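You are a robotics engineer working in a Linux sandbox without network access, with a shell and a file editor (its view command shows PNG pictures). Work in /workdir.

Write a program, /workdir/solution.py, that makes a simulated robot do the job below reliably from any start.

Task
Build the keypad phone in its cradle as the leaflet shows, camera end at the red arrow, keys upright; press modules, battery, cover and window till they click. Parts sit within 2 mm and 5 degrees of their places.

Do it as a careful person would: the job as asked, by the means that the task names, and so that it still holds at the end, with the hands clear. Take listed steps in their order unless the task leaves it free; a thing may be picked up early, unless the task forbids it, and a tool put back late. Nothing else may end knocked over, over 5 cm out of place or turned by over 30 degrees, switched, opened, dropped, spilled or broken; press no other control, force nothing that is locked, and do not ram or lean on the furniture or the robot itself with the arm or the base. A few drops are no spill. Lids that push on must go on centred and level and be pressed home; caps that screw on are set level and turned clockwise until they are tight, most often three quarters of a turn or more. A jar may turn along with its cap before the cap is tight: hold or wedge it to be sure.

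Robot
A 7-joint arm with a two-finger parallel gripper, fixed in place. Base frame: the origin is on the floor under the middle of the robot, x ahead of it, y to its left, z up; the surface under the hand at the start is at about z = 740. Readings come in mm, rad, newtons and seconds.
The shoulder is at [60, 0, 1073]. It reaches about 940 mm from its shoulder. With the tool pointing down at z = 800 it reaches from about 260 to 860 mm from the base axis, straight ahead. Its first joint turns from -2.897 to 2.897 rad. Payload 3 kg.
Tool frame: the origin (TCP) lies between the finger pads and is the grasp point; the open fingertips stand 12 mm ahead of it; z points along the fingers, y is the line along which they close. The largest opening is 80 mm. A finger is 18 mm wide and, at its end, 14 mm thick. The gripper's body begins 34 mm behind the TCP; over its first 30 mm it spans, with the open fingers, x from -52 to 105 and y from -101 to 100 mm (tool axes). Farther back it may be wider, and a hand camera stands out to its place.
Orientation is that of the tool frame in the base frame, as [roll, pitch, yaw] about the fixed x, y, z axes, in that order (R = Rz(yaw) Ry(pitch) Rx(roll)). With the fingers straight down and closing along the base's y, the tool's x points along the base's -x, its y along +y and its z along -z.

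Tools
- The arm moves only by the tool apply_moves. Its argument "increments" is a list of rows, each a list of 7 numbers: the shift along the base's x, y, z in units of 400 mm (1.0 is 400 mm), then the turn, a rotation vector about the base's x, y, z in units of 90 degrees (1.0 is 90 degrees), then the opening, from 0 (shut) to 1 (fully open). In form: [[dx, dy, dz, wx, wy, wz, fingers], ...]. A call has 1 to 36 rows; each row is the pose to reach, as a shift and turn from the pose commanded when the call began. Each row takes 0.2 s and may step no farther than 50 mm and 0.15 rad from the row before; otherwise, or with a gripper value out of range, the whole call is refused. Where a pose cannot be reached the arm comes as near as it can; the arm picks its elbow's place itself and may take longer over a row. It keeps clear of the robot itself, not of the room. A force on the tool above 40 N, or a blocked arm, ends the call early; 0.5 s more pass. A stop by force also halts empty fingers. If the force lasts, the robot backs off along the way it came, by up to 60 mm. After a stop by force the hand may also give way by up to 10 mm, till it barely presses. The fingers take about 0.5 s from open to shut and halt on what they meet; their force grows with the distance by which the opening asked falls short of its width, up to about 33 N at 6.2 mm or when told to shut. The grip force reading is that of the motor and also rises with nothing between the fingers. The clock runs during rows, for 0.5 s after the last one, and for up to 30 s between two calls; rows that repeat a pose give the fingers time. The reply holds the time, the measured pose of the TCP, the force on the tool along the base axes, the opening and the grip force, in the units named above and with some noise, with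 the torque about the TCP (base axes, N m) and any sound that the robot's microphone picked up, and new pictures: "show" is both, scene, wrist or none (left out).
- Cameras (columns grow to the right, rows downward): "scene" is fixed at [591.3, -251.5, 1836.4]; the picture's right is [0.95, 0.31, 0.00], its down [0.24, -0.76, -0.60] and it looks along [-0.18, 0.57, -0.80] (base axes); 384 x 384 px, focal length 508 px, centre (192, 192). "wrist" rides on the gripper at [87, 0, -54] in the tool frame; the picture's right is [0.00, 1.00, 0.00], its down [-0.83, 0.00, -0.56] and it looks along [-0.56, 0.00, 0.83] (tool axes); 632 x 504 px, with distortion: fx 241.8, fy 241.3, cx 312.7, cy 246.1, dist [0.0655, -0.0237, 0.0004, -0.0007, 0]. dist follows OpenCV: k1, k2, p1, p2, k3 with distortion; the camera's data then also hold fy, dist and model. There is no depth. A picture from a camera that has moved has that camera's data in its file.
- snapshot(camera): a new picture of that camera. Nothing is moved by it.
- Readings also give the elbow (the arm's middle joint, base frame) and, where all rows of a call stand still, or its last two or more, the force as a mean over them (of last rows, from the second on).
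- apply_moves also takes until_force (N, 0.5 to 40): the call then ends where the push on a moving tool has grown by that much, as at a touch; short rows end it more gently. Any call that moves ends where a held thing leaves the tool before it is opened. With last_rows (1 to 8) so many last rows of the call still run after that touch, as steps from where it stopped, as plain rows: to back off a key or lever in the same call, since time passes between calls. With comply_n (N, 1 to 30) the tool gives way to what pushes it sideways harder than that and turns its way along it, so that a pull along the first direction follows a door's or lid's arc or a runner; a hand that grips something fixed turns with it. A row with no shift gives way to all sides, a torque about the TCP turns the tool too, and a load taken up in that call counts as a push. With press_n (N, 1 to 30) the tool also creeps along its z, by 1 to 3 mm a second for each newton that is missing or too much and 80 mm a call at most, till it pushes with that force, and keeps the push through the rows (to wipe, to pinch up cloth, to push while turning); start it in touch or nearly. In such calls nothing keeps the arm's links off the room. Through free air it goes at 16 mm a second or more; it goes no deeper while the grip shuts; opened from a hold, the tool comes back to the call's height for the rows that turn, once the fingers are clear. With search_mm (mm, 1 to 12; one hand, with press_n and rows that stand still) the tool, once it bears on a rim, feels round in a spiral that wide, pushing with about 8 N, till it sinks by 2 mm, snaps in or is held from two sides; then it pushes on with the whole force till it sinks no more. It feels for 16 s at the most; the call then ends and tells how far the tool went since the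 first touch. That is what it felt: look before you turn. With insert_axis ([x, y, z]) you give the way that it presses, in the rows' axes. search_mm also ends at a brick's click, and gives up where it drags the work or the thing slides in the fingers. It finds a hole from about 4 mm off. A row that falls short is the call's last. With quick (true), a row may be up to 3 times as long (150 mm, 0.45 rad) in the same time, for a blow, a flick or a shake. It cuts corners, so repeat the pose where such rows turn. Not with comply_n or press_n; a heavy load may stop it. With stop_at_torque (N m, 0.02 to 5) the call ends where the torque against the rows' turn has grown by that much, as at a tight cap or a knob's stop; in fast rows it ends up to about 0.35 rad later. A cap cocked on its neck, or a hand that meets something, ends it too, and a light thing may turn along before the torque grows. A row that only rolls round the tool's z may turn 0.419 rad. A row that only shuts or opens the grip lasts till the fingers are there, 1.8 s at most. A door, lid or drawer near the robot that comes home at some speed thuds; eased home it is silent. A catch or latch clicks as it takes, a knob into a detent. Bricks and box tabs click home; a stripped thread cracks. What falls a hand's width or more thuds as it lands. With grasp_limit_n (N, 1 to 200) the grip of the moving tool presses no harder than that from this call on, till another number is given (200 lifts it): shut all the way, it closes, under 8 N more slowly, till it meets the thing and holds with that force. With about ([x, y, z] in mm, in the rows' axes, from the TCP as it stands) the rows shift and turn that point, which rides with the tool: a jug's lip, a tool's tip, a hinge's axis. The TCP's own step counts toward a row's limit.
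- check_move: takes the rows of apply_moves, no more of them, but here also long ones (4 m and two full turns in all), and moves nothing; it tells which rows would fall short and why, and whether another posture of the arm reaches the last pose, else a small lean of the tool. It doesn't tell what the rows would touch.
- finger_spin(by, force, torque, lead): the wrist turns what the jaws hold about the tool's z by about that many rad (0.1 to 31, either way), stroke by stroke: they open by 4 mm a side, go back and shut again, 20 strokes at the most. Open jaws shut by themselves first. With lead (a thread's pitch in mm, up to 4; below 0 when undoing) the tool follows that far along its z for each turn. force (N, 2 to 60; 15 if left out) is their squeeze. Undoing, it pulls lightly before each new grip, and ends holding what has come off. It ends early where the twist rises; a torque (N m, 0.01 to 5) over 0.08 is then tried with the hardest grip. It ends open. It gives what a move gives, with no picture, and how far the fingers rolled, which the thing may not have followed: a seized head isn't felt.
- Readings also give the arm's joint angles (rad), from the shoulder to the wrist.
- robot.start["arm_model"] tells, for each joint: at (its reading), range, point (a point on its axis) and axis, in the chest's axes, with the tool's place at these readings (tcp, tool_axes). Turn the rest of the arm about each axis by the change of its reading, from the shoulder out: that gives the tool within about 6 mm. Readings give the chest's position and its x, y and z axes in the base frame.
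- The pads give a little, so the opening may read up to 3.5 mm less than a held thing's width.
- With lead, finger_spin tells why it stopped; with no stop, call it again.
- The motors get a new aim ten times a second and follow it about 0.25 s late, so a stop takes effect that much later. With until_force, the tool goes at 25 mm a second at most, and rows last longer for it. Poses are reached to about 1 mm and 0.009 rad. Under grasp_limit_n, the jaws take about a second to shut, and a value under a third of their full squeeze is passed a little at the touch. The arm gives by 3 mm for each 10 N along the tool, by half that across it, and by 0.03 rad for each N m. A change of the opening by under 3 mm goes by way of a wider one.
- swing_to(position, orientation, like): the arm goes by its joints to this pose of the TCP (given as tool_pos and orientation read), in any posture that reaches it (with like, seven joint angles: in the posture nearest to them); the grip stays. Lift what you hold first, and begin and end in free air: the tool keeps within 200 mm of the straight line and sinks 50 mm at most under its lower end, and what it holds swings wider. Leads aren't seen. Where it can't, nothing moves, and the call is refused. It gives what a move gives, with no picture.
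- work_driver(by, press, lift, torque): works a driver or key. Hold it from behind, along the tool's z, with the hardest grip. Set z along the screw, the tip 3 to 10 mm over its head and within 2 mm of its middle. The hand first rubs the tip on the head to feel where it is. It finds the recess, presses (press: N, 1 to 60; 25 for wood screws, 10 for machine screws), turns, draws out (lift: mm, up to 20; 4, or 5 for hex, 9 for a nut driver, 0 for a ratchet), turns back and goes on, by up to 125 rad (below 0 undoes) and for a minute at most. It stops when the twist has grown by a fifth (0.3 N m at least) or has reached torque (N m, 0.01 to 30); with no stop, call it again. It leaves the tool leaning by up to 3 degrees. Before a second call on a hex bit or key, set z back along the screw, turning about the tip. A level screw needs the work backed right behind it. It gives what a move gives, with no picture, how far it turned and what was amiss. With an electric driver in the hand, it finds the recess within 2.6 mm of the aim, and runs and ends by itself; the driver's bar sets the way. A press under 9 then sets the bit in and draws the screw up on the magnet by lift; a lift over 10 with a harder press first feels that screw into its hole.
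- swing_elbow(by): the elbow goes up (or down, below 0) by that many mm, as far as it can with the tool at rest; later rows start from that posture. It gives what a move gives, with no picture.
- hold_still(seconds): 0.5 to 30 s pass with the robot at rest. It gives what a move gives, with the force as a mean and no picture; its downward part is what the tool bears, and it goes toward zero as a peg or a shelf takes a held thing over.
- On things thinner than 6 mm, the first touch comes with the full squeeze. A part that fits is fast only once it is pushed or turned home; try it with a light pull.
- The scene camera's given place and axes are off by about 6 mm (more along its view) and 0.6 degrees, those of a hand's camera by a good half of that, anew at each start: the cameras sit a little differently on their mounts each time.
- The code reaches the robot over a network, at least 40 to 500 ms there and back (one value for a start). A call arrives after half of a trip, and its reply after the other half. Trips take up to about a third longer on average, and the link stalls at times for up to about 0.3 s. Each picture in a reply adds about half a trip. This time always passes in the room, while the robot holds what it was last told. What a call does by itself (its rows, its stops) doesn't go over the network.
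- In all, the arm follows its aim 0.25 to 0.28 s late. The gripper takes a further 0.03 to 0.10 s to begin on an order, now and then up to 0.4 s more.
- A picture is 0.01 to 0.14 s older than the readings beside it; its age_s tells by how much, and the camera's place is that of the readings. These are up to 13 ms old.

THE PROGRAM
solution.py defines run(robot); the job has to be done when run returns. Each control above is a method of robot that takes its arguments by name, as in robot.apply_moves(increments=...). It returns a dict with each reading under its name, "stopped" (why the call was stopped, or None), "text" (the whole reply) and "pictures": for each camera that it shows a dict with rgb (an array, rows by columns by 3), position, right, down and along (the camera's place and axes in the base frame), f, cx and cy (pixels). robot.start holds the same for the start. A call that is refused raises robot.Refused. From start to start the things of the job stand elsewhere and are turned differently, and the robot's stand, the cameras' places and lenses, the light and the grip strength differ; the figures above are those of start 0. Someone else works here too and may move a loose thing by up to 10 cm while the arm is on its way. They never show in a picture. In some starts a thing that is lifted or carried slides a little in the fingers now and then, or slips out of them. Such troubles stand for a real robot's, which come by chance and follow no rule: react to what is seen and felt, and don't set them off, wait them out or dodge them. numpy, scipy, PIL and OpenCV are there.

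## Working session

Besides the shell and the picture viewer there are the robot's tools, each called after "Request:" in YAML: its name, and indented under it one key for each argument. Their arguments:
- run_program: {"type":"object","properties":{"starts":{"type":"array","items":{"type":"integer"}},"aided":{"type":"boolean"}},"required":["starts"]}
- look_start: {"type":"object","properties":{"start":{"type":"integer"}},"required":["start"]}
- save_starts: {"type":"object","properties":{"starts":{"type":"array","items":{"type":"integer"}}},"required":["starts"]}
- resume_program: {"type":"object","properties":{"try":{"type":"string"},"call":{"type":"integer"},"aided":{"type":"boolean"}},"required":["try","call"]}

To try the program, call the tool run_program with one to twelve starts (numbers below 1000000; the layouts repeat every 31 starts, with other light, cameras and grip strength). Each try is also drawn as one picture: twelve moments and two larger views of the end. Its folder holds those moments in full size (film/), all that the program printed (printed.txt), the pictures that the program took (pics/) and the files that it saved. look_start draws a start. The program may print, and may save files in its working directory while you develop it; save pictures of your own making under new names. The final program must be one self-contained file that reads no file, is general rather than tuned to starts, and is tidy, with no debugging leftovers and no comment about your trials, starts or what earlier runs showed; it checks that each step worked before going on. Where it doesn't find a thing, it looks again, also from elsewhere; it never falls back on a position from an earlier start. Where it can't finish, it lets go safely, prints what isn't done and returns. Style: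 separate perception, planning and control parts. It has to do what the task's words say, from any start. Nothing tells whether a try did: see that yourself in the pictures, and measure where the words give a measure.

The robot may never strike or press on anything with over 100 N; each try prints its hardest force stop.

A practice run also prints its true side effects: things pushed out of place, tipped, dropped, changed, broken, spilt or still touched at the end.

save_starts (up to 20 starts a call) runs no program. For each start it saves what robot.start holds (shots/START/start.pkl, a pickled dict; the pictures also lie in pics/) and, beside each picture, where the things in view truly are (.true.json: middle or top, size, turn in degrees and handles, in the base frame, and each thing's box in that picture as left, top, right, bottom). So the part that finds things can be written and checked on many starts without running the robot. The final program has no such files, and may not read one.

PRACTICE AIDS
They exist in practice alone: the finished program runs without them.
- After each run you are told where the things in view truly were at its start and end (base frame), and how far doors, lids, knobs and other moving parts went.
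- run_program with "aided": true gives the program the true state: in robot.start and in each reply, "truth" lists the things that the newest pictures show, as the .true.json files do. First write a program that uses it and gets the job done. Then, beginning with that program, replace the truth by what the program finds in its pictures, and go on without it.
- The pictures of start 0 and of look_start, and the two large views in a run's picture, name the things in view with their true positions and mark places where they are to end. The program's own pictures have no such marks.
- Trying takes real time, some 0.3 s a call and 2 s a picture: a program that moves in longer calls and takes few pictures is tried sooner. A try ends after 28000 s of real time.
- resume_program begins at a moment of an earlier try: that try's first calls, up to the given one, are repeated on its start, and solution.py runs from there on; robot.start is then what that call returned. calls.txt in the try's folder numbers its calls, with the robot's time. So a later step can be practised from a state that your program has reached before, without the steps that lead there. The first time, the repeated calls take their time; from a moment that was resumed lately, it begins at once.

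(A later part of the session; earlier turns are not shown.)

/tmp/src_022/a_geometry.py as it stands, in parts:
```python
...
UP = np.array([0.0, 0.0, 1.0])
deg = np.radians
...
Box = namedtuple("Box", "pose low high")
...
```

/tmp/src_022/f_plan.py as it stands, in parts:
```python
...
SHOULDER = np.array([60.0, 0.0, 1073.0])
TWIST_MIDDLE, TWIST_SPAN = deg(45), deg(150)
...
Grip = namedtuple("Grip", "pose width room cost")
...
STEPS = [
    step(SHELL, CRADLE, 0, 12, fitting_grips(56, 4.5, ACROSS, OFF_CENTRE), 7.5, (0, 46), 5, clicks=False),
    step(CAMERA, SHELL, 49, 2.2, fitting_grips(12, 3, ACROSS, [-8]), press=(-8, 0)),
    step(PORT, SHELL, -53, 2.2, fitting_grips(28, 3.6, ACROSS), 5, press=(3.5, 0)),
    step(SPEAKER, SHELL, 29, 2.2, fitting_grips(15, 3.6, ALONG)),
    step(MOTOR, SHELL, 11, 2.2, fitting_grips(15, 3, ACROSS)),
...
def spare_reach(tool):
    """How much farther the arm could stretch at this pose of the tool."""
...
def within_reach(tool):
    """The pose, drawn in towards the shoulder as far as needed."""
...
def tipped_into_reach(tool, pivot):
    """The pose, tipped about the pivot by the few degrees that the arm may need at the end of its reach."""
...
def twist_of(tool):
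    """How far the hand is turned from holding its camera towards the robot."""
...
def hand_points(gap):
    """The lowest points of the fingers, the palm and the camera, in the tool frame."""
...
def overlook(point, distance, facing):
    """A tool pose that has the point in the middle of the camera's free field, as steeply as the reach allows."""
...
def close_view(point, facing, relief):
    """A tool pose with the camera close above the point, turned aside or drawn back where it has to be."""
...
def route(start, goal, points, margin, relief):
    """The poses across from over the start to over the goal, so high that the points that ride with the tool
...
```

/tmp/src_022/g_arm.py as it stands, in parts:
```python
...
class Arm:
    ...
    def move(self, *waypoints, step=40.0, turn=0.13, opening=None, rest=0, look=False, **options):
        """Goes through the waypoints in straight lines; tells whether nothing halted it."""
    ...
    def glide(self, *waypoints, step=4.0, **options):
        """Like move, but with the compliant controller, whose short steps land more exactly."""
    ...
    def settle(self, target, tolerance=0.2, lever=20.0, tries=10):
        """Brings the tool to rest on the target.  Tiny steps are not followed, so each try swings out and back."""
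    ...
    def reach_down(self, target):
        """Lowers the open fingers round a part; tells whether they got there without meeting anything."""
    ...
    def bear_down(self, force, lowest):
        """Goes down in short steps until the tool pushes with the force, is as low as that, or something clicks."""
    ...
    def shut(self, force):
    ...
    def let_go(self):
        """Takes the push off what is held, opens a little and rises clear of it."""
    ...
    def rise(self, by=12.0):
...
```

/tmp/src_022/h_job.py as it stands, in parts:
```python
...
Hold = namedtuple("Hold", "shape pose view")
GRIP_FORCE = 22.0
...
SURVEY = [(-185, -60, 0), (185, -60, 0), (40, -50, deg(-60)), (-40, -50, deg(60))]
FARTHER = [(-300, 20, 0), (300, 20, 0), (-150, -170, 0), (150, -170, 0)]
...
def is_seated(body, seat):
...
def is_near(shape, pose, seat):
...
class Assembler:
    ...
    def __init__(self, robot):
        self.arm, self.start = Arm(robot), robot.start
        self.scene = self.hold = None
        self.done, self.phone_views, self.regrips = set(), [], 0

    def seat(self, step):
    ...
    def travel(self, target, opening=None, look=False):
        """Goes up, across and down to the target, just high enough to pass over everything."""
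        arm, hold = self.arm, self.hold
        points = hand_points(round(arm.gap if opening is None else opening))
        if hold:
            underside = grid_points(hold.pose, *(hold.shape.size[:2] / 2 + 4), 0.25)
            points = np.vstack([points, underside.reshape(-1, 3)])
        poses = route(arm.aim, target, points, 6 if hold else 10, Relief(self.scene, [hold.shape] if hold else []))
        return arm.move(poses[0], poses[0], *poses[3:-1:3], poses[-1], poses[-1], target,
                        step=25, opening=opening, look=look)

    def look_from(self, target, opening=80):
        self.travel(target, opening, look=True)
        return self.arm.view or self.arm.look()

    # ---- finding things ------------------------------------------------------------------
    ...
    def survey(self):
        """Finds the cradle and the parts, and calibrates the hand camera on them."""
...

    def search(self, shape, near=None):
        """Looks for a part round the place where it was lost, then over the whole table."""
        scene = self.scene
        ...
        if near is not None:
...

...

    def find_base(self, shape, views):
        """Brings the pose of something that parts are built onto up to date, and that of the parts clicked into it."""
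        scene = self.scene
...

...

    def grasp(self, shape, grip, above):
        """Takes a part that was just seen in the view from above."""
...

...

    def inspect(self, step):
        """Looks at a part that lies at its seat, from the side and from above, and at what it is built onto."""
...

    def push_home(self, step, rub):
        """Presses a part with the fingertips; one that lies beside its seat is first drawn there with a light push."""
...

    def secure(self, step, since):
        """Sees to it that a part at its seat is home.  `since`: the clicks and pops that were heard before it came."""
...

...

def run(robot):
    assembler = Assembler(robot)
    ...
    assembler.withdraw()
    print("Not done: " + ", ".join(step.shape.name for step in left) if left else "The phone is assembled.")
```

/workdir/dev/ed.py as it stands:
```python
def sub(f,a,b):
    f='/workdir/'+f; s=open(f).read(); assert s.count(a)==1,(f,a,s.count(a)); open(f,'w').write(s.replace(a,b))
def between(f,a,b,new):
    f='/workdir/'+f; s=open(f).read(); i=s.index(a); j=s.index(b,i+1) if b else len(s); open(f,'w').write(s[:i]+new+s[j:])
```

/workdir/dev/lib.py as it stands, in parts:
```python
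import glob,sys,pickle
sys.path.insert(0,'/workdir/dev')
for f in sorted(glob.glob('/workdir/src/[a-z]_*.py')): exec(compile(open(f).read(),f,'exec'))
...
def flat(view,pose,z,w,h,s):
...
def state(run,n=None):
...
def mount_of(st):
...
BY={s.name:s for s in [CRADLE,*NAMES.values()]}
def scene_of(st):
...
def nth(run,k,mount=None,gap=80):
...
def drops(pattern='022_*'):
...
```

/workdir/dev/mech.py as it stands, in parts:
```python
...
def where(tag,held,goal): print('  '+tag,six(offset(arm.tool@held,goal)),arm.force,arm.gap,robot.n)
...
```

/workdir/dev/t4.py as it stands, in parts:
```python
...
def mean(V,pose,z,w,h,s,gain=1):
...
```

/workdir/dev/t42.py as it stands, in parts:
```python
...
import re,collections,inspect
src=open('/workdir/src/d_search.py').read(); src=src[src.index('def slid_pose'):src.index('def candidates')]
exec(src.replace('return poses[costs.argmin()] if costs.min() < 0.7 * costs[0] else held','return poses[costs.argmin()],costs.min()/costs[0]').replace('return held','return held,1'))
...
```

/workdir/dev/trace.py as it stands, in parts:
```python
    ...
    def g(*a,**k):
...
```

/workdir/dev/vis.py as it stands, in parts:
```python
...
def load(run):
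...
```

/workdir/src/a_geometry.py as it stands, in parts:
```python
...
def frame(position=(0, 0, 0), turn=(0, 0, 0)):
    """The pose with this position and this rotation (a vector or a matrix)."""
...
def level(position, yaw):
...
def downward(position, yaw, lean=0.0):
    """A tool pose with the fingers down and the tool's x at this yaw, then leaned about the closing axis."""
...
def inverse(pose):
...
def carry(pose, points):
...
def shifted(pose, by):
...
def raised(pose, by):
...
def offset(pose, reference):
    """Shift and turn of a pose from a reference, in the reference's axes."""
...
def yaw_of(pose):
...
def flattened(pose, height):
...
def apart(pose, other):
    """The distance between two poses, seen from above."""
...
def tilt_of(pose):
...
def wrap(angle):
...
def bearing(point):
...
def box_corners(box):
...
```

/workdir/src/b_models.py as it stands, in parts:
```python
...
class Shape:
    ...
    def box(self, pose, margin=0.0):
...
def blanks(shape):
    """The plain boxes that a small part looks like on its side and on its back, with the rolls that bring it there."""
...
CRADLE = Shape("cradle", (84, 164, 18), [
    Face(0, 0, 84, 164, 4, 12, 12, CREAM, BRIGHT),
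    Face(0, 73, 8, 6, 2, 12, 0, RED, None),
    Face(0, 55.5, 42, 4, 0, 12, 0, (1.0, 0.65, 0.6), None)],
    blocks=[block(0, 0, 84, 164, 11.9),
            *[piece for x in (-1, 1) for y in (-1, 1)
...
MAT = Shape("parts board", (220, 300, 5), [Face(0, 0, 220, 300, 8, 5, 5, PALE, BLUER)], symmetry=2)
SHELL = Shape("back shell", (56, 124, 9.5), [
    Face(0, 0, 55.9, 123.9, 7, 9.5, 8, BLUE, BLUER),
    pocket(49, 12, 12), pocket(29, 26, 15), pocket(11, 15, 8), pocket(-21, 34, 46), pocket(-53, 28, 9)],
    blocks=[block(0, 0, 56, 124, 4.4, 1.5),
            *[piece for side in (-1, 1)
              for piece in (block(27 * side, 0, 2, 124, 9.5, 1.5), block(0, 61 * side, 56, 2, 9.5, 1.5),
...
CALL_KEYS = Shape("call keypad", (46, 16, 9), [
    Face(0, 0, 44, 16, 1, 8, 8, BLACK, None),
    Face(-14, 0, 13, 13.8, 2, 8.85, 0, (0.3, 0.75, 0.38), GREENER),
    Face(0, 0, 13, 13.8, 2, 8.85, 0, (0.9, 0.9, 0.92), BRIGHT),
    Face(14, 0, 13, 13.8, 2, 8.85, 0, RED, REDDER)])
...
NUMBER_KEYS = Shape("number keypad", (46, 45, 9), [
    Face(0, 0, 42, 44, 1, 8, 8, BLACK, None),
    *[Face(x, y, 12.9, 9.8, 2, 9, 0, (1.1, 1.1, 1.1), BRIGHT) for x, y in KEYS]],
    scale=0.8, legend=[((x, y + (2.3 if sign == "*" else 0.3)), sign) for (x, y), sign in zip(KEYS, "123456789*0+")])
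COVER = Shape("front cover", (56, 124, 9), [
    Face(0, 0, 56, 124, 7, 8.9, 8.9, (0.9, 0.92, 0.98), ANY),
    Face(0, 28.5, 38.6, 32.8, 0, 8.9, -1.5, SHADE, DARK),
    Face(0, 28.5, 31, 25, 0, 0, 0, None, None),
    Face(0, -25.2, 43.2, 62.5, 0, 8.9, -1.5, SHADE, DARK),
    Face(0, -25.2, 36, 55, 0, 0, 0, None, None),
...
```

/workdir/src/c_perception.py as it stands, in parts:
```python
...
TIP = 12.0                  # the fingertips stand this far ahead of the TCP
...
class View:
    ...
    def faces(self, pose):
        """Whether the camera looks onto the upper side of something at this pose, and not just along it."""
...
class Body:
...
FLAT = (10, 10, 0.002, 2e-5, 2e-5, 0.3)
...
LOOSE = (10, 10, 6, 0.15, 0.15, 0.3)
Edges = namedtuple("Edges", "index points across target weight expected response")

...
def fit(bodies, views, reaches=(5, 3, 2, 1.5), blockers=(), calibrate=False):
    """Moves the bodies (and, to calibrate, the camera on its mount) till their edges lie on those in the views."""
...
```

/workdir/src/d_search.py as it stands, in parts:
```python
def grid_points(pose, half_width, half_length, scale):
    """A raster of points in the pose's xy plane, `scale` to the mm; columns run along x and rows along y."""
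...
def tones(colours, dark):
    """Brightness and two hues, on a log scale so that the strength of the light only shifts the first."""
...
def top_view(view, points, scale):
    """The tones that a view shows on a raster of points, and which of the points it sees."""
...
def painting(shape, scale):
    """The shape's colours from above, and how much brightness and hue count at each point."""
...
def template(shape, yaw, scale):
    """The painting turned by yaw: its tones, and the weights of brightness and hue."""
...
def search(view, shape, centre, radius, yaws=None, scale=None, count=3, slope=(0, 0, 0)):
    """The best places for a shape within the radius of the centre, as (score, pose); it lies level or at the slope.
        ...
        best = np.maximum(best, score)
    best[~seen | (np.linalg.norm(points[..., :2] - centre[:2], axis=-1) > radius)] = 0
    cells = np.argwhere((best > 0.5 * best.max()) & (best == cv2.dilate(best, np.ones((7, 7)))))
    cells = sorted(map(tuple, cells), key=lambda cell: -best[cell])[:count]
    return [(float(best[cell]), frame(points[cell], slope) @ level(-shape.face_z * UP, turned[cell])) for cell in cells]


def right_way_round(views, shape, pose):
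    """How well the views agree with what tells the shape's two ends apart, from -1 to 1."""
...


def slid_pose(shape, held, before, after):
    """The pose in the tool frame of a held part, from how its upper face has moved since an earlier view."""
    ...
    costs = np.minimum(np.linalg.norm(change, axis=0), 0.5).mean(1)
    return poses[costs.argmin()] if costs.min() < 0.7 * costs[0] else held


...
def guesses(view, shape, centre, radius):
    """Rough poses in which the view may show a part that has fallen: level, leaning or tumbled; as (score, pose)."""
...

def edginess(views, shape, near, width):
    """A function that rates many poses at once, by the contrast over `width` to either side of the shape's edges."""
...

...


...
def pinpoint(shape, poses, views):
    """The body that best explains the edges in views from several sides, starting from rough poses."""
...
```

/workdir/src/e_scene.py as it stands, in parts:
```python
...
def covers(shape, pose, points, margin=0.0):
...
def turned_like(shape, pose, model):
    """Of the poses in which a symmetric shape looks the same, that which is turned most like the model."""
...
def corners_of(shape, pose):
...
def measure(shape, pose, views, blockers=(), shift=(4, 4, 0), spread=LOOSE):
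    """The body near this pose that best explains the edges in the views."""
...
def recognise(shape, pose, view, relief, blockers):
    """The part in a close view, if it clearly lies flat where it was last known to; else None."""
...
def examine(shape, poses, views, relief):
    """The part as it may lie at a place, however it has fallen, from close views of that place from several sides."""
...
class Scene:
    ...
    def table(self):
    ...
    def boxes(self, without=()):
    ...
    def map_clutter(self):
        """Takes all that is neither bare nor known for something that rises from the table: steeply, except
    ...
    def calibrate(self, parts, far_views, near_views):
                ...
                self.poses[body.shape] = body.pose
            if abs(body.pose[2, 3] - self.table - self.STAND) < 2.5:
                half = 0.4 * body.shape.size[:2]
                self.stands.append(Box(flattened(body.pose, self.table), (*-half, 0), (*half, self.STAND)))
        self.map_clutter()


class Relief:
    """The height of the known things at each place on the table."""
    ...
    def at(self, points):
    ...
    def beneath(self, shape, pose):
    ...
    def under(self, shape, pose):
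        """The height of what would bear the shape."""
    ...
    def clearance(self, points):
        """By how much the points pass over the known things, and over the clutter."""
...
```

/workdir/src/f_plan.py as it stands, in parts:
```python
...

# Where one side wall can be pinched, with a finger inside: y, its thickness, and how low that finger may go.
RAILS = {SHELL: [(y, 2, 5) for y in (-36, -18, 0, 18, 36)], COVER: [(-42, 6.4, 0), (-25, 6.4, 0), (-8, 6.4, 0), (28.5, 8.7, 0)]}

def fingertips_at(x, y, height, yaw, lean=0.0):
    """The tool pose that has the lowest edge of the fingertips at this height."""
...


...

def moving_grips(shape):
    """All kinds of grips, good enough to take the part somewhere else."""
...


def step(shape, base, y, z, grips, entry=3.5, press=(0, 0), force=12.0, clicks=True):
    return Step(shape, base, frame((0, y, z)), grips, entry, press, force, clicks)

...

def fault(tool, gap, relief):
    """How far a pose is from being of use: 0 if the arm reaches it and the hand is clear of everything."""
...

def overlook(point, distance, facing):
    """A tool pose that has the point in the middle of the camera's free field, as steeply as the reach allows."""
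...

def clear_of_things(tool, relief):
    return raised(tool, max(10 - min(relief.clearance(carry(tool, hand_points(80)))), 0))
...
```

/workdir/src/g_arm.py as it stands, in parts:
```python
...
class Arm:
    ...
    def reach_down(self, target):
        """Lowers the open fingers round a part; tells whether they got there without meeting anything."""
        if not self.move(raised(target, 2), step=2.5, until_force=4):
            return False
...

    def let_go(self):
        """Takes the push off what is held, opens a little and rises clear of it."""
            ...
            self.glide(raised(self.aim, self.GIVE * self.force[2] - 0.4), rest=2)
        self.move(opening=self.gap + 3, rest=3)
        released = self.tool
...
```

```bash
cd /workdir && cat > /tmp/ed2.py <<'E'
import sys; sys.path.insert(0,'/workdir/dev')
from ed import *
sub('src/d_search.py','costs.min() < 0.7 * costs[0]','costs.min() < 0.88 * costs[0]')
f='src/f_plan.py'
between(f,'# Where one side wall can be pinched','def fingertips_at','''LEANS = deg([-20, -10, 0, 10, 20, 32, 43])      # of the hand about its closing axis; beyond these it meets the table

# Where the fingers can close on a part: x and y, along which of its axes, on what width, and how low in it they may go.
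Pinch = namedtuple("Pinch", "x y axis width lowest")
WALLS = {SHELL: [*(Pinch(x, y, 0, 2, 5) for x in (-27, 27) for y in (-36, -18, 0, 18, 36)),
                 *(Pinch(0, y, 1, 2, 5) for y in (-61, 61))],
         COVER: [*(Pinch(x, y, 0, 6.4, 0) for x in (-24.8, 24.8) for y in (-40, -25, -10)),
                 *(Pinch(x, 28.5, 0, 8.7, 0) for x in (-23.65, 23.65)), Pinch(0, -59.2, 1, 5.55, 0), Pinch(0, 53.45, 1, 17.1, 0)]}


''')
between(f,'def moving_grips','def step(','''def pinches(shape):
    width, length, height = shape.size
    xs, ys = (np.linspace(-0.38, 0.38, 7) * size if size > 30 else [0] for size in (width, length))
    return [*(Pinch(0, y, 0, width, -np.inf) for y in ys), *(Pinch(x, 0, 1, length, -np.inf) for x in xs if length < 70),
            Pinch(0, 0, 2, height, -np.inf), *WALLS.get(shape, ())]


''')
between(f,'def fault(','def overlook(','''def backed_off(tool, height):
    """The pose, higher by that much, on the way that keeps the pads beside what is between them."""
    way = UP - tool[2, 1] * tool[:3, 1]
    return shifted(tool, height * way / way[2])


def fault(tool, gap, relief):
    """How far a pose is from being of use: 0 if the arm reaches it and the hand is clear of everything."""
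    things, clutter = relief.clearance(carry(tool, hand_points(gap)))
    twist = abs(twist_of(tool) - TWIST_MIDDLE) - TWIST_SPAN
    return max(-spare_reach(tool), 0) + 100 * max(twist, 0) + 3 * max(0.3 - things, 0) + max(-clutter, 0)


def grip_cost(grip, pose, relief, misses):
    """misses: the poses of the tool at which it has failed to take the part."""
    tool = pose @ grip.pose
    failures = sum(apart(tool, miss) < 5 and abs(tool[:3, 1] @ miss[:3, 1]) > 0.9 for miss in misses)
    return grip.cost + 0.3 * abs(twist_of(tool)) + 10 * fault(tool, grip.width + 2 * grip.room, relief) + 4 * failures


def best_fitting_grip(step, pose, goal, relief, misses=()):
    """(cost, grip) for taking the part from its pose straight to its seat."""
    def cost(grip):
        tool = tipped_into_reach(raised(goal @ grip.pose, 10), goal[:3, 3])
        return grip_cost(grip, pose, relief, misses) + 0.3 * abs(twist_of(tool)) + 10 * fault(tool, grip.width, relief)
    return min(((cost(grip), grip) for grip in step.grips), key=lambda option: option[0])


def setting_down(shape, held, gap):
    """The tool's pose over the place where it lays a held part down, as level as the hand can get that."""
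    tool = downward((0, 0, 0), 0, np.clip(np.arctan2(held[0, 2], -held[2, 2]), LEANS[0], LEANS[-1]))
    corners = box_corners(shape.box(tool @ held))
    ground = min(corners[:, 2].min(), carry(tool, hand_points(gap))[:, 2].min() - 0.3)
    return inverse(level((*corners.mean(0)[:2], ground), yaw_of(tool @ held))) @ tool


def pad_area(shape, grip, axis):
    """With how much of a pad this pose of the tool covers the part's side."""
    x, z = np.meshgrid(np.linspace(-8, 8, 9), np.linspace(-6.75, TIP - 0.25, 38))
    points = np.delete(carry(grip, np.stack([x, 0 * x, z], -1)) - shape.faces[0].z / 2 * UP, axis, -1)
    return np.sum((np.abs(points) < np.delete((*shape.size[:2], shape.faces[0].z), axis) / 2).all(-1))


def moving_grips(shape, pose, relief):
    """All kinds of grips with which the part can be taken as it lies, and be laid down more nearly flat."""
    for pinch, side, lean, depth, room in product(pinches(shape), (1, -1), LEANS, (0.5, 2, 4, 8), (3, 1.5)):
        closing = side * pose[:3, pinch.axis]
        if abs(closing[2]) > 0.65:
            continue
        out = np.cross(UP, closing) / np.hypot(*closing[:2])
        tool = frame(carry(pose, (pinch.x, pinch.y, shape.faces[0].z / 2)), np.c_[out, closing, np.cross(out, closing)])
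        tool = tool @ frame(turn=(0, lean, 0)) @ frame((0, 0, depth - TIP))
        points = carry(tool, hand_points(pinch.width + 2 * room))
        sunk = max(0.5 - relief.clearance(points)[0], pinch.lowest - carry(inverse(pose), points[:56])[:, 2].min(), 0)
        grip = inverse(pose) @ backed_off(tool, sunk)
        area = pad_area(shape, grip, pinch.axis)
        if area > 3:
            left = setting_down(shape, inverse(grip), pinch.width) @ inverse(grip)
            yield Grip(grip, pinch.width, room,
                       2 * abs(lean) + np.hypot(pinch.x, pinch.y) / 40 + 2 * np.isfinite(pinch.lowest) + (3 - room) / 2
                       + max(np.sqrt(60 / area) - 1, 0) * 2 + (8 + pinch.axis) * tilt_of(left)
                       + box_corners(shape.box(left))[:, 2].min() / 2)


def choose_grip(step, pose, goal, relief, misses):
    """A grip for the part, and whether it can be fitted with that or has to be laid down somewhere else first."""
    cost, grip = best_fitting_grip(step, pose, goal, relief, misses)
    if tilt_of(pose) > (0.14 if step.shape in (SHELL, COVER) else 0.02) or covers(CRADLE, relief.scene.poses[CRADLE], pose[:3, 3]):
        cost = np.inf
    if cost > 6:
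        options = [(grip_cost(other, pose, relief, misses) + 3, other) for other in moving_grips(step.shape, pose, relief)]
        other_cost, other = min(options, key=lambda option: option[0], default=(np.inf, None))
        if other_cost < cost:
            return other, False
    return grip, cost < np.inf


def choose_spot(step, held, gap, start, goal, scene, relief):
    """The tool's pose at a free, flat place near by where the held part can be laid down and then gripped for fitting."""
    half, letting_go = step.shape.size[:2] / 2, setting_down(step.shape, held, gap)
    hull = cv2.convexHull(np.float32(np.vstack([corners_of(MAT, mat)[:, :2] for mat in scene.mats])))
    places = grid_points(frame(scene.spot(0, 0)), 420, 420, 1 / 8).reshape(-1, 3)
    places = places[[cv2.pointPolygonTest(hull, place[:2].tolist(), True) > min(half) + 5 for place in places]]
    ways = np.linalg.norm(places - start[:3, 3], axis=1) + np.linalg.norm(places - goal[:3, 3], axis=1)
    room = np.array([24, 24 if step.grips[0].width != step.shape.size[0] and half[1] < 30 else 6])
    options = []
    for turn in deg([0, 180, 90, -90]):
        lying = level((0, 0, 0), yaw_of(goal) + turn)
        bearing_points, free_points = (grid_points(lying, *size, 1 / 5).reshape(-1, 3) for size in (half + 4, half + room))
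        heights = relief.at(places[:, None] + bearing_points).min(1)
        usable = (relief.at(places[:, None] + free_points).max(1) < heights + 0.5) & (heights < scene.table + 8)
        for index in sorted(np.flatnonzero(usable), key=ways.__getitem__)[::3][:60]:
            pose = shifted(lying, (*places[index, :2], heights[index]))
            cost = (ways[index] / 100 + 10 * fault(raised(pose @ letting_go, 0.5), gap + 6, relief)
                    + min(best_fitting_grip(step, pose, goal, relief)[0], 10))
            options.append((cost, pose @ letting_go))
    return min(options, key=lambda option: option[0])[1] if options else None


''')
sub(f,'''def clear_of_things(''','''def side_views(point, relief):
    """Tool poses, over the point, from which the camera looks at it from all the sides that are free."""
    tools = [within_reach(downward(point + 45 * UP, bearing(point - SHOULDER) + np.pi + twist)) for twist in deg([-75, 45, 165])]
    return [clear for tool, clear in zip(tools, (clear_of_things(tool, relief) for tool in tools)) if clear[2, 3] < tool[2, 3] + 40]


def clear_of_things(''')
sub('src/g_arm.py','''        if not self.move(raised(target, 2), step=2.5''','''        if not self.move(backed_off(target, 2), step=2.5''')
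between('src/g_arm.py','    def let_go(self)','        self.move(opening=self.gap + 3','''    def let_go(self, back=-0.4):
        """Takes the push off what is held and comes back by so much more; then opens a little and rises clear of it."""
        if self.force[2] > 1.5:
            self.glide(raised(self.aim, self.GIVE * self.force[2] + back), rest=2)
''')
f='src/e_scene.py'
sub(f,'''            if abs(body.pose[2, 3] - self.table - self.STAND) < 2.5:
                half = 0.4 * body.shape.size[:2]
                self.stands.append(Box(flattened(body.pose, self.table), (*-half, 0), (*half, self.STAND)))
        self.map_clutter()
''','''            self.note_stand(body.shape, body.pose)
        self.map_clutter()

    def note_stand(self, shape, pose):
        """A part that lies level at the height of a stand shows that there is one."""
        if abs(pose[2, 3] - self.table - self.STAND) < 2.5 and tilt_of(pose) < 0.07:
            half = 0.4 * shape.size[:2]
            self.stands.append(Box(flattened(pose, self.table), (*-half, 0), (*half, self.STAND)))

    def note(self, shape, pose):
        """Notes where a part has been found again; one that is all but level is taken to lie flat on what is under it."""
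        if tilt_of(pose) < (0.14 if shape.flank else 0.035):
            if Relief(self).under(shape, pose) < pose[2, 3] - 4:
                self.note_stand(shape, flattened(pose, pose[2, 3]))
            ground = Relief(self).under(shape, pose)
            pose = flattened(pose, ground if abs(pose[2, 3] - ground) < 1.5 else pose[2, 3])
        self.poses[shape] = pose
''')
f='src/h_job.py'
sub(f,'''        self.done, self.phone_views, self.regrips = set(), [], 0
''','''        self.done, self.astray, self.stuck = set(), set(), set()
        self.attempts, self.snaps_at_grasp, self.misses, self.phone_views = Counter(), Counter(), [], []
''')
between(f,'        if hold:\n            underside','    def look_from','''        if hold:
            underside = grid_points(hold.pose, *(hold.shape.size[:2] / 2 + 4), 0.25).reshape(-1, 3)
            points = np.vstack([points, underside, box_corners(hold.shape.box(hold.pose))])
        relief = Relief(self.scene, [hold.shape] if hold else [])
        poses = route(arm.aim, target, points, 6 if hold else 10, relief)
        across = poses[0], poses[0], *poses[3:-1:3], poses[-1], poses[-1]
        if relief.clearance(carry(target, points))[1] < 0:
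            return arm.move(*across, step=25, opening=opening) and arm.move(target, step=5, until_force=4, look=look)
        return arm.move(*across, target, step=25, opening=opening, look=look)

''')
between(f,'    def search(self','    def find_base','''    def likely_places(self, step, last):
        """Rough poses of a missing part, in groups by place: round where it was last known, then all over the table."""
        scene, shape, seat = self.scene, step.shape, self.seat(step)
        outlooks = [(last[:3, 3], 200, 0, 110)] if last is not None else []
        outlooks += [(scene.spot(x, y), 295, turn, 220) for x, y, turn in SURVEY + FARTHER]
        for point, distance, turn, radius in outlooks:
            point = np.r_[point[:2], scene.table + 9]
            view = self.look_from(clear_of_things(overlook(point, distance, scene.facing + turn), Relief(scene)))
            found = guesses(view, shape, point, radius)
            if apart(seat, frame(point)) < radius + 30:
                found += [*guesses(view, shape, seat[:3, 3], 60), (0.3, seat)]
            yield from grouped(found, 6 + max(shape.size) / 4)[:4]

    def track_down(self, step, last):
        """Looks from all sides at one likely place after the other; returns the views that show the part, or None."""
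        scene, shape = self.scene, step.shape
        seen, best = [], (0.5, None, None)
        for poses in self.likely_places(step, last):
            if any(apart(poses[0], pose) < 6 for pose in seen):
                continue
            seen.append(poses[0])
            scene.poses[shape] = poses[0]
            relief = Relief(scene)
            point = np.r_[poses[0][:2, 3], max(carry(poses[0], shape.face_z * UP)[2], relief.at(poses[0][:3, 3]))]
            views = [self.look_from(tool) for tool in (close_view(point, scene.facing, relief), *side_views(point, relief))]
            del scene.poses[shape]
            body = examine(shape, poses, views, Relief(scene))
            best = max(best, (body.match, body.pose, views), key=lambda option: option[0])
            if body.match > (0.75 if shape.flank else 0.6):
                break
        _, pose, views = best
        if views:
            scene.note(shape, turned_like(shape, pose, self.seat(step)) if tilt_of(pose) < 1.2 else pose)
        return views

    def sight(self, step):
        """Brings the pose of a loose part up to date; returns the close views that show it, or None if it can't be found."""
        scene, shape = self.scene, step.shape
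        last = scene.poses.get(shape)
        if last is not None and shape not in self.astray:
            view = self.look_from(close_view(last[:3, 3], scene.facing, Relief(scene)))
            body = recognise(shape, last, view, Relief(scene, [shape]), scene.boxes(without=[shape]))
            if body:
                scene.poses[shape] = body.pose
                return [view]
        self.astray.discard(shape)
        scene.poses.pop(shape, None)
        return self.track_down(step, last)

''')
between(f,'    def grasp(','    def inspect(','''    def grasp(self, shape, grip, views):
        """Takes a part that was just seen in the views; tells whether it is in the hand."""
        arm, scene = self.arm, self.scene
        pose, blockers = scene.poses[shape], scene.boxes(without=[shape])
        target = pose @ grip.pose
        hover = box_corners(shape.box(pose))[:, 2].max() + 3 - carry(target, hand_points(grip.width))[:, 2].min()
        view = self.look_from(backed_off(target, max(hover, 8)), grip.width + 2 * grip.room)
        if view.faces(pose):
            body = measure(shape, pose, [*views, view], blockers, spread=FLAT if tilt_of(pose) < 1e-3 else STEADY)
            if fit([Body(shape, body.pose, FLAT)], [view], (1.5,), blockers)[0].match < 0.35 and not self.misses:
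                self.misses.append(target)
                return False
            pose = scene.poses[shape] = body.pose
        self.misses.append(target)
        if not arm.reach_down(pose @ grip.pose):
            arm.rise()
            return False
        arm.shut(GRIP_FORCE)
        if not -7 < arm.gap - grip.width < 2.5 or arm.gap < 0.4:
            arm.let_go()
            return False
        self.misses, self.snaps_at_grasp[shape] = [], arm.snaps
        lying = offset(pose, arm.tool @ inverse(grip.pose))
        across = np.abs(grip.pose[:3, 1]) > 0.5
        lying[:3][across], lying[3:][~across] = 0, 0
        expected = arm.tool @ inverse(grip.pose) @ frame(lying[:3], lying[3:])
        spread = (*np.where(across, 1, 0.002), 1e-4, 1e-4, 0.01)
        held = fit([Body(shape, expected, spread)], [arm.view], (3, 2, 1.5), blockers)[0]
        self.hold = Hold(shape, inverse(arm.tool) @ held.pose, arm.view)
        return True

    def bring(self, target, look=False):
        """Carries the held part to the target; if it falls on the way, notes about where."""
        arm, hold, start = self.arm, self.hold, self.arm.tool
        for _ in range(2):
            arrived = self.travel(target, look=look)
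            if not arrived:
                arm.move(rest=4)
            if abs(arm.gap - hold.view.gap) > min(3, hold.view.gap / 2):
                back = (start - arm.tool)[:3, 3] * min(40 / max(apart(start, arm.tool), 1), 1)
                self.scene.poses[hold.shape] = flattened(shifted(arm.tool @ hold.pose, back), self.scene.table)
                self.astray.add(hold.shape)
                self.hold = None
                arm.rise(30)
            if arrived or not self.hold:
                break
        return arrived and bool(self.hold)

    def release(self, back=-0.4):
        self.scene.poses[self.hold.shape] = self.arm.let_go(back) @ self.hold.pose
        self.hold = None

    def lay_down(self, step):
        """Puts the held part on a free spot from which it can be taken afresh, or failing that where the hand is."""
        arm, hold = self.arm, self.hold
        spot = choose_spot(step, hold.pose, round(arm.gap), arm.tool @ hold.pose, self.seat(step),
                           self.scene, Relief(self.scene, [hold.shape]))
        if spot is not None and self.bring(raised(spot, 5)):
            arm.bear_down(2, spot[2, 3] - 4)
        elif self.hold:
            arm.move(raised(arm.aim, self.scene.table - arm.aim[2, 3]), step=2.5, until_force=2)
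        if self.hold:
            self.release(0.6)

    def insert(self, step):
        """Carries the held part to its seat and lets it down there; not if it has slid in the fingers or the way is barred."""
        arm = self.arm

        def over_seat(height):
            place = raised(self.seat(step), height)
            return tipped_into_reach(place @ inverse(self.hold.pose), place[:3, 3])

        if not self.bring(over_seat(step.entry + 6.5), look=True):
            return False
        view, (shape, before, first_view) = arm.view, self.hold
        pose = slid_pose(shape, before, first_view, view)
        moved = np.linalg.norm(corners_of(shape, pose) - corners_of(shape, before), axis=1).max()
        self.hold = Hold(shape, pose, view)
        if moved > 1.2 and self.attempts[shape] < 6:
            return False
        view.blockers.append(step.shape.box(view.tool @ pose, 0.5))
        self.find_base(step.base, [*self.phone_views, view])
        arm.settle(over_seat(step.entry), 0.2, max(step.shape.size) / 2)
        arm.bear_down(3, over_seat(-1.5)[2, 3])
        self.release()
        return True

''')
between(f,'    def secure(','def run(','''    def secure(self, step):
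        """Sees to it that a part at its seat is home; tells whether it is."""
        arm, shape = self.arm, step.shape
        for pushes in range(4):
            body, views = self.inspect(step)
            seat = self.seat(step)
            near = body.match > 0.3 and is_near(shape, body.pose, seat)
            if near and (arm.snaps > self.snaps_at_grasp[shape] if step.clicks else is_seated(body, seat)):
                self.done.add(shape)
                self.scene.poses[shape] = flattened(seat if step.clicks else body.pose, seat[2, 3])
                if any(other.base is shape for other in STEPS):
                    self.find_base(shape, views)
                self.review(views)
                return True
            if pushes == 3 or not near:
                return False
            self.push_home(step, rub=pushes > 0 or apart(body.pose, seat) > 0.7)

    def review(self, views):
        """Checks that the keypads, which only lie in their places, are still there until they are covered."""
        scene = self.scene
        for step in STEPS:
            shape = step.shape
            if shape in (CALL_KEYS, NUMBER_KEYS) and shape in self.done and COVER not in self.done:
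                body = measure(shape, scene.poses[shape], views, scene.boxes(without=[shape]), (2, 2, 1))
                if not is_seated(body, self.seat(step)):
                    self.done.remove(shape)
                    self.astray.add(shape)

    def all_hold(self):
        """Whether as many clicks were heard as parts have clicked in, after taking off those that were heard to come loose."""
        return self.arm.snaps - self.arm.pops >= sum(step.clicks for step in STEPS if step.shape in self.done)

    def press_again(self):
        """While a part has come loose, presses those that lie open, the latest first."""
        above = []
        for step in (step for step in reversed(STEPS) if step.shape in self.done):
            hidden = any(covers(shape, self.scene.poses[shape], self.seat(step)[:3, 3]) for shape in above)
            if step.clicks and not hidden and not self.all_hold():
                self.push_home(step, rub=False)
            above.append(step.shape)

    def attempt(self, step):
        """One go at a step, from wherever its part lies now; False if that can't be found."""
        scene, shape = self.scene, step.shape
        self.attempts[shape] += 1
        views = self.sight(step)
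        if views is None:
            return False
        pose, seat = scene.poses[shape], self.seat(step)
        if shape is COVER and self.attempts[shape] > 1 and apart(pose, seat) > 110:
            self.review([self.look_from(close_view(seat[:3, 3], scene.facing, Relief(scene)))])
            if not self.done >= {CALL_KEYS, NUMBER_KEYS}:
                return True
        if shape in self.stuck or not is_near(shape, pose, seat):
            grip, fitting = choose_grip(step, pose, seat, Relief(scene, [shape]), self.misses)
            if not self.grasp(shape, grip, views):
                self.astray.add(shape)
                return True
            self.stuck.discard(shape)
            if not (fitting and self.insert(step)):
                if self.hold:
                    self.lay_down(step)
                return True
        if not self.secure(step):
            self.stuck.add(shape)
            self.astray.add(shape)
        return True

    def build(self):
        """Returns what is left undone."""
        going = self.survey()
        while going and len(self.done) < len(STEPS):
            step = next(step for step in STEPS if step.shape not in self.done)
            going = self.attempts[step.shape] < 12 and self.attempt(step)
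            self.press_again()
        return [step.shape.name for step in STEPS if step.shape not in self.done] + ["a click"] * (not self.all_hold())

    def withdraw(self):
        if self.scene:
            self.travel(downward(self.scene.spot(0, -100) + 170 * UP, self.scene.facing + np.pi), opening=80)


''')
sub(f,'''", ".join(step.shape.name for step in left)''','''", ".join(left)''')
sub('src/c_perception.py','Edges = namedtuple','STEADY = (3, 3, 0.5, 0.03, 0.03, 0.1)\nEdges = namedtuple')
sub('src/d_search.py','def edginess(','''def grouped(found, reach):
    """The poses of the guesses in groups that lie at one place, the likeliest first."""
    groups = []
    for _, pose in sorted(found, key=lambda guess: -guess[0]):
        group = next((group for group in groups if apart(group[0], pose) < reach), None)
        if group:
            group.append(pose)
        else:
            groups.append([pose])
    return groups


def edginess(''')
E
python /tmp/ed2.py && cd dev && cat > t43.py <<'E'
from lib import *
import time
part=int(sys.argv[1]); out=[]
for i,e in enumerate(drops()):
    if i%2!=part: continue
    sh=e['shape']; t=e['truth']; S=scene_of(e['st']); S.poses.pop(sh,None); vs=e['views'](); t0=time.time()
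    p=e['path'][max(e['k']-1,0)]; point=np.r_[p[:2,3],S.table+9]; st=[s for s in STEPS if s.shape is sh][0]
    found=guesses(vs[0],sh,point,110); seat=raised(S.poses[SHELL],3)
    if apart(seat,frame(point))<140: found+=guesses(vs[0],sh,seat[:3,3],60)
    G=grouped(found,6+max(sh.size)/4); mid=lambda p:carry(p,(0,0,sh.size[2]/2)); err=lambda p:np.linalg.norm(mid(p)[:2]-t['centre'][:2])
    rank=next((k for k,g in enumerate(G) if err(g[0])<8+max(sh.size)/6),None); t1=time.time()
    R=Relief(S); V=[vs[2],vs[3],vs[1]]
    true=G[rank] if rank is not None else [level(t['centre'],0)]
    b=examine(sh,true,V,R); t2=time.time()
    dy=np.degrees(wrap((yaw_of(b.pose)-deg(t['yaw']))*sh.symmetry)/sh.symmetry); tl=np.degrees(tilt_of(b.pose)); dz=mid(b.pose)[2]-t['centre'][2]
    bad=err(b.pose)>2.2 or abs(dz)>1.8 or abs(tl-t['tilt'])>(12 if sh.flank else 3.5) or (abs(dy)>7 and t['tilt']<60)
    false=[examine(sh,g,[vs[0],vs[1],vs[2],vs[3]],R) for k,g in enumerate(G[:3]) if k!=rank]; false=[(round(float(f.match),2),int(np.degrees(tilt_of(f.pose)))) for f in false if err(f.pose)>5 and f.match>.5]
    if bad or rank!=0 or b.match<(.75 if sh.flank else .6) or false:
        print(i,e['run'][-2:],sh.name[-8:],'t%d'%t['tilt'],'rank',rank,'m%.2f e%.1f dz%.1f y%.0f t%.0f'%(b.match,err(b.pose),dz,dy,tl),'BAD'*int(bad),false or '','%.0f+%.0fs'%(t1-t0,t2-t1),flush=True)
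    out.append((i,b.pose,b.match,bad))
pickle.dump(out,open('/tmp/exam%d.pkl'%part,'wb')); print(len(out))
E
export OMP_NUM_THREADS=1 OPENBLAS_NUM_THREADS=1; (timeout 570 python t43.py 0 > /tmp/a.txt 2>&1 & timeout 570 python t43.py 1 > /tmp/b.txt 2>&1; wait); cat /tmp/a.txt /tmp/b.txt
```

```text
2 31 dspeaker t0 rank 0 m0.94 e1.2 dz0.9 y-0 t1  [(0.59, 26)] 10+5s
4 31 battery t21 rank 0 m0.93 e0.9 dz0.6 y-0 t21  [(0.51, 42)] 8+7s
16 33 battery t17 rank 0 m0.94 e0.6 dz0.1 y0 t17  [(0.52, 12), (0.5, 37)] 7+7s
30 35 nt cover t6 rank 0 m0.92 e1.8 dz0.3 y0 t6  [(0.67, 5)] 7+11s
7 31 display t32 rank 0 m0.91 e1.1 dz1.0 y0 t32  [(0.58, 1), (0.5, 3)] 6+7s
13 33 ing port t170 rank 0 m0.70 e0.9 dz0.6 y1 t178   9+6s
15 33 on motor t0 rank 0 m0.93 e0.8 dz1.1 y0 t3  [(0.53, 46)] 8+4s
17 33 in board t25 rank 0 m0.59 e0.7 dz0.5 y0 t25   3+9s
21 35 ing port t90 rank 0 m0.72 e1.8 dz-0.1 y1 t90   9+5s
27 35 display t0 rank None m1.00 e1.3 dz0.0 y0 t0   4+4s
35 37 battery t0 rank 0 m0.90 e0.8 dz-0.9 y-0 t0  [(0.55, 46)] 13+7s
37 37 earpiece t0 rank None m0.98 e0.8 dz-0.7 y-0 t2   7+3s
41 37 nt cover t2 rank 0 m0.96 e0.9 dz-1.2 y-0 t2  [(0.69, 2)] 6+10s
```

```bash
cd /workdir/dev && cat > /tmp/ed3.py <<'E'
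import sys; sys.path.insert(0,'/workdir/dev')
from ed import *
sub('src/d_search.py','def right_way_round(','''def likeness(views, shape, pose):
    """The best score that the shape's colours reach at this pose in any of the views."""
    slope = np.cross(UP, pose[:3, 2]) / np.sinc(tilt_of(pose) / np.pi)
    centre, yaw = carry(pose, shape.face_z * UP) - shape.face_z * UP, yaw_of(frame(turn=-slope) @ pose)
    return max((score for view in views if view.faces(pose)
                for score, _ in search(view, shape, centre, 1, [yaw], 1.6 * shape.scale, 1, slope)), default=0)


def right_way_round(''')
sub('src/d_search.py','''    best[~seen | (np.linalg.norm(points[..., :2] - centre[:2], axis=-1) > radius)] = 0
''','''    best[~seen | (np.linalg.norm(points[..., :2] - centre[:2], axis=-1) > radius)] = 0
    if not best.any():
        return []
''')
E
python /tmp/ed3.py; cat > t44.py <<'E'
from lib import *
import re,collections
R=collections.defaultdict(lambda:[[],[]])
for d in sorted(glob.glob('/workdir/runs/02[01]_*'))[int(sys.argv[1])::4]:
    run=os.path.basename(d); prev=None; last=None
    for l in open(d+'/log.txt'):
        r=re.match(r'(\d+)/(\d+) do (.*) True',l)
        if not r: continue
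        n,k,name=int(r.group(1)),int(r.group(2)),r.group(3); st=state(run,n); S=scene_of(st); m=mount_of(st); sh=BY[name]
        vs=[nth(run,k,m),nth(run,k-1,m)]; pose=S.poses.pop(sh); rel=Relief(S)
        b=examine(sh,[pose],vs,rel); R[name][0].append((b.match,likeness(vs,sh,b.pose) if tilt_of(b.pose)<1.2 else -1,apart(b.pose,pose)))
        if prev:
            b=examine(sh,[pose],prev,rel); R[name][1].append((b.match,likeness(prev,sh,b.pose) if tilt_of(b.pose)<1.2 else -1))
        prev=vs
        pickle.dump(dict(R),open('/tmp/seat%s.pkl'%sys.argv[1],'wb'))
E
export OMP_NUM_THREADS=1 OPENBLAS_NUM_THREADS=1; (timeout 570 python t44.py 0 & timeout 570 python t44.py 1; wait); python - <<'E'
import pickle,numpy as np
A,B=[pickle.load(open('/tmp/seat%d.pkl'%k,'rb')) for k in (0,1)]
for k in A:
    T=A[k][0]+B[k][0]; F=A[k][1]+B[k][1]
    print(k[-8:].ljust(8),'T',' '.join('%.2f/%.2f%s'%(a,b,'!'*int(c>2)) for a,b,c in T)); print('         F',' '.join('%.2f/%.2f'%f for f in F))
E
```

```text
ck shell T 0.91/0.78 0.96/0.77 0.96/0.78 0.98/0.78 0.94/0.74 0.98/0.76 0.94/0.76 0.98/0.79 0.94/0.79 0.99/0.80
         F 
camera   T 0.97/0.74 0.84/0.76 0.84/0.75 0.93/0.77 1.00/0.77 1.00/0.75 0.99/0.76 0.87/0.76 1.00/0.77 0.96/0.76
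         F 1.00/-1.00 0.44/0.46 0.50/0.43 0.38/0.05 0.46/0.43 0.45/-1.00 0.37/0.48 0.44/0.49 0.42/0.50 0.30/-1.00
ing port T 0.98/0.86 0.94/0.87 0.99/0.85 0.98/0.87 0.96/0.87 1.00/0.86 0.91/0.88 0.92/0.87 0.95/0.87 0.94/0.87
         F 0.48/0.00 0.93/0.00 0.00/0.00 0.35/0.00 0.73/0.00 0.00/0.00 0.61/0.00 0.49/0.00 0.36/0.00 0.54/0.00
dspeaker T 0.85/0.49 0.89/0.47 0.87/0.49 0.88/0.48 0.88/0.45 0.87/0.48 0.90/0.47 0.88/0.46 0.83/0.42 0.88/0.46
         F 0.00/0.28 0.67/0.20 0.00/0.29 0.00/-1.00 0.00/0.17 0.00/0.17 0.00/0.26 0.62/0.19 0.00/0.08 0.00/0.00
on motor T 0.97/0.75 0.98/0.75 0.97/0.73 1.00/0.74 0.93/0.74 1.00/0.75 1.00/0.75 0.98/0.71 0.95/0.75
         F 0.49/0.00 0.35/0.00 0.35/0.00 0.37/0.00 0.42/0.00 0.36/0.04 0.49/0.00 0.42/0.01 0.38/0.00
battery  T 0.87/0.73 0.88/0.72 0.84/0.73 0.90/0.73 0.87/0.71 0.90/0.72 0.89/0.71 0.85/0.70 0.88/0.73
         F 0.47/0.15 0.39/0.00 0.40/0.01 0.41/0.00 0.40/0.09 0.41/0.17 0.40/0.07 0.35/0.00 0.45/0.17
in board T 0.84/0.89 0.85/0.88 0.90/0.88 0.92/0.87 0.89/0.85 0.80/0.85 0.81/0.86 0.78/0.86 0.82/0.86
         F 0.13/0.00 0.20/0.05 0.18/0.05 0.19/0.06 0.19/0.03 0.19/0.06 0.15/0.00 0.22/0.04 0.16/0.05
earpiece T 0.95/0.64 0.98/0.70 0.95/0.67 0.98/0.72 0.94/0.70 0.96/0.72 1.00/0.69 0.96/0.70 0.94/0.71
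         F 0.54/0.24 0.73/0.16 0.00/0.11 0.75/0.22 0.34/-1.00 0.00/0.00 0.53/-1.00 0.79/0.23 0.83/0.25
display  T 0.84/0.74 0.83/0.74 0.66/0.75 0.84/0.73 0.85/0.71 0.83/0.71 0.87/0.66 0.88/0.66 0.80/0.72
         F 0.64/0.18 0.57/0.07 0.54/0.08 0.53/0.16 0.52/0.13 0.56/0.02 0.52/0.00 0.58/0.04 0.51/0.15
l keypad T 0.99/0.92 0.96/0.93 0.99/0.93 0.99/0.93 0.99/0.92 0.99/0.93 0.98/0.92 0.94/0.92 0.97/0.92
         F 0.20/0.52 0.28/0.35 0.29/0.38 0.29/0.34 0.22/0.36 0.33/0.41 0.30/0.40 0.26/0.35 0.27/0.41
r keypad T 0.98/0.68 0.96/0.67 0.95/0.68 0.99/0.68 0.78/0.66 0.99/0.69 0.98/0.69 0.97/0.65
         F 0.18/0.05 0.22/0.05 0.22/0.02 0.24/0.06 0.15/0.05 0.29/0.00 0.27/0.08 0.27/0.03
nt cover T 0.94/0.01 0.53/0.03 0.49/0.00 0.46/0.29 0.95/0.28 0.87/0.02 0.81/0.29 0.97/0.28
         F 0.45/0.02 0.55/0.05 0.43/0.01 0.55/0.11 0.58/0.00 0.45/0.03 0.55/0.08 0.49/0.04
n window T 0.91/0.72 0.86/0.64 0.92/0.61 0.91/0.63 0.88/0.69 0.94/0.70 0.93/0.74
         F 0.50/0.12 0.36/0.13 0.39/0.32 0.48/0.00 0.44/0.08 0.40/0.02 0.41/0.35
```

```bash
cd /workdir/dev && cat > t45.py <<'E'
from lib import *
import re,collections
# collect bodies (upright and blank) at true and false places, for later rating experiments
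def bodies_at(sh,poses,views,rel):
    centre = np.r_[poses[0][:2, 3], max(np.median(rel.beneath(sh, poses[0])), rel.scene.table + 8)]
    b = pinpoint(sh, poses + [p for _, p in guesses(views[0], sh, centre, 18)], views)
    out=[('up',b.pose,b.match,0,0)]
    for j,(blank,rolls) in enumerate(blanks(sh)):
        found = search(views[0], blank, centre, 12, count=2)
        if found:
            box = pinpoint(blank, [p for _, p in found], views); tops=[]
            for roll in rolls:
                pose = box.pose @ frame(blank.size[2] / 2 * UP, (roll, 0, 0)) @ frame(-sh.size[2] / 2 * UP)
                tops.append(fit([Body(sh, pose, (0.5, 0.5, 0.5, 0.1, 0.05, 0.05))], views, (2, 1.5))[0].match)
            out.append((j,box.pose,box.match,found[0][0],max(tops)))
    return out
part=int(sys.argv[1]); out=[]
if part==0:
  for d in sorted(glob.glob('/workdir/runs/02[01]_*'))[::2]:
    run=os.path.basename(d); prev=None
    for l in open(d+'/log.txt'):
        r=re.match(r'(\d+)/(\d+) do (.*) True',l)
        if not r: continue
        n,k,name=int(r.group(1)),int(r.group(2)),r.group(3); st=state(run,n); S=scene_of(st); m=mount_of(st); sh=BY[name]
        pose=S.poses.pop(sh); rel=Relief(S)
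        for true,ks in ((True,[k,k-1]),(False,prev)):
            if ks: out.append(dict(run=run,n=n,ks=ks,name=name,true=true,tilt=0,at=carry(pose,sh.size[2]/2*UP),B=bodies_at(sh,[pose],[nth(run,j,m) for j in ks],rel)))
        prev=[k,k-1]; pickle.dump(out,open('/tmp/bodies0.pkl','wb'))
else:
  for i,e in enumerate(drops()):
    sh=e['shape']; t=e['truth']; S=scene_of(e['st']); S.poses.pop(sh,None); vs=e['views'](); rel=Relief(S)
    p=e['path'][max(e['k']-1,0)]; point=np.r_[p[:2,3],S.table+9]
    found=guesses(vs[0],sh,point,110); G=grouped(found,6+max(sh.size)/4); err=lambda p:np.linalg.norm(carry(p,(0,0,sh.size[2]/2))[:2]-t['centre'][:2])
    rank=next((k for k,g in enumerate(G) if err(g[0])<8+max(sh.size)/6),None)
    base=dict(run=e['run'],i=i,name=sh.name,tilt=t['tilt'],at=np.array(t['centre']),rank=rank,off=np.linalg.norm(point[:2]-t['centre'][:2]))
    f=e['first']+1
    out.append(dict(base,true=True,ks=[f+2,f+3,f+1],B=bodies_at(sh,G[rank] if rank is not None else [level(t['centre'],0)],[vs[2],vs[3],vs[1]],rel)))
    for g in [g for k,g in enumerate(G) if k!=rank][:1]: out.append(dict(base,true=False,ks=[f,f+1,f+2,f+3],B=bodies_at(sh,g,vs,rel)))
    pickle.dump(out,open('/tmp/bodies1.pkl','wb'))
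E
export OMP_NUM_THREADS=1 OPENBLAS_NUM_THREADS=1; nohup python t45.py 1 > /tmp/b.txt 2>&1 & 
export OMP_NUM_THREADS=1 OPENBLAS_NUM_THREADS=1; cd /workdir/dev; timeout 570 python t45.py 0; cat /tmp/b.txt
```

```text
(no output)
```

```bash
cd /workdir/dev && cat > t46.py <<'E'
from lib import *
import collections
def colour(views,shape,pose):
    look, _, weight = template(shape, 0.0, shape.scale)
    half = (np.array(weight.shape[::-1]) // 2 + 0.5) / shape.scale
    points = grid_points(pose @ frame(shape.face_z * UP), *half, shape.scale)
    L=painting(shape,shape.scale); 
    out=[]
    for v in views:
        if not v.faces(pose): continue
        pic,seen=top_view(v,points,shape.scale); w=seen*(weight>0.8)
        if w.sum()<0.4*(weight>.8).sum(): continue
        own=np.average(tones(L[...,:3],.1)[0],weights=L[...,3])
        d=(pic-look)[:,w]; d[0]-=np.log(v.white)+own
        out.append((d[0].mean(),d[0].std(),np.hypot(d[1],d[2]).mean()))
    return np.array(out).reshape(-1,3)
rows=[]
for f in (0,1):
    for e in pickle.load(open('/tmp/bodies%d.pkl'%f,'rb')):
        sh=BY[e['name']]; m=mount_of(state(e['run'])); vs=[nth(e['run'],k,m) for k in e['ks']]
        for kind,pose,match,score,top in e['B']:
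            s=sh if kind=='up' else blanks(sh)[kind][0]
            if sh.symmetry==1:
                way=right_way_round(vs,sh,pose); pose=pose@level((0,0,0),np.pi*(way<0))
            else: way=1
            err=np.linalg.norm(carry(pose,s.size[2]/2*UP)-e['at'])
            want='up' if e['tilt']<60 else 0 if e['tilt']<130 else 1
            cls='T' if e['true'] and err<3.5 and kind==want else 'F' if (not e['true'] and (f==0 or err>12)) else 'X'
            rows.append(dict(f=f,name=sh.name,kind=kind,cls=cls,match=match,score=score,top=top,way=abs(way),c=colour(vs,s,pose),like=likeness(vs,s,pose),tilt=np.degrees(tilt_of(pose)),i=e.get('i'),true=e['true'],want=want,err=err))
pickle.dump(rows,open('/tmp/rows.pkl','wb'))
E
cat > t47.py <<'E'
import pickle,numpy as np
R=pickle.load(open('/tmp/rows.pkl','rb'))
np.set_printoptions(precision=2,suppress=True,linewidth=170)
for name in dict.fromkeys(r['name'] for r in R):
  for up in (True,False):
    for cls in 'TF':
        v=[r for r in R if r['name']==name and r['cls']==cls and (r['kind']=='up')==up and len(r['c']) and (cls=='T' or r['match']>.45)]
        if not v: continue
        b=np.array([r['c'][:,0].mean() for r in v]); s=np.array([r['c'][:,1].min() for r in v]); h=np.array([r['c'][:,2].min() for r in v]); m=np.array([r['match'] for r in v]); l=np.array([r['like'] for r in v]); w=np.array([r['way'] for r in v])
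        q=lambda a:'%.2f..%.2f'%(a.min(),a.max())
        print(name[-7:].ljust(7),'up' if up else 'bl',cls,'%2d'%len(v),'m',q(m),'like',q(l),'bright',q(b),'sd',q(s),'hue',q(h),'way '+q(w) if w.min()<1 else '')
E
sleep 420; pgrep -f t45.py; python -c "
import pickle
for f in (0,1): B=pickle.load(open('/tmp/bodies%d.pkl'%f,'rb')); print(len(B),B[-1].get('i'),B[-1]['run'])"
```

```text
7366
132 None 021_start21
105 55 022_start42
```

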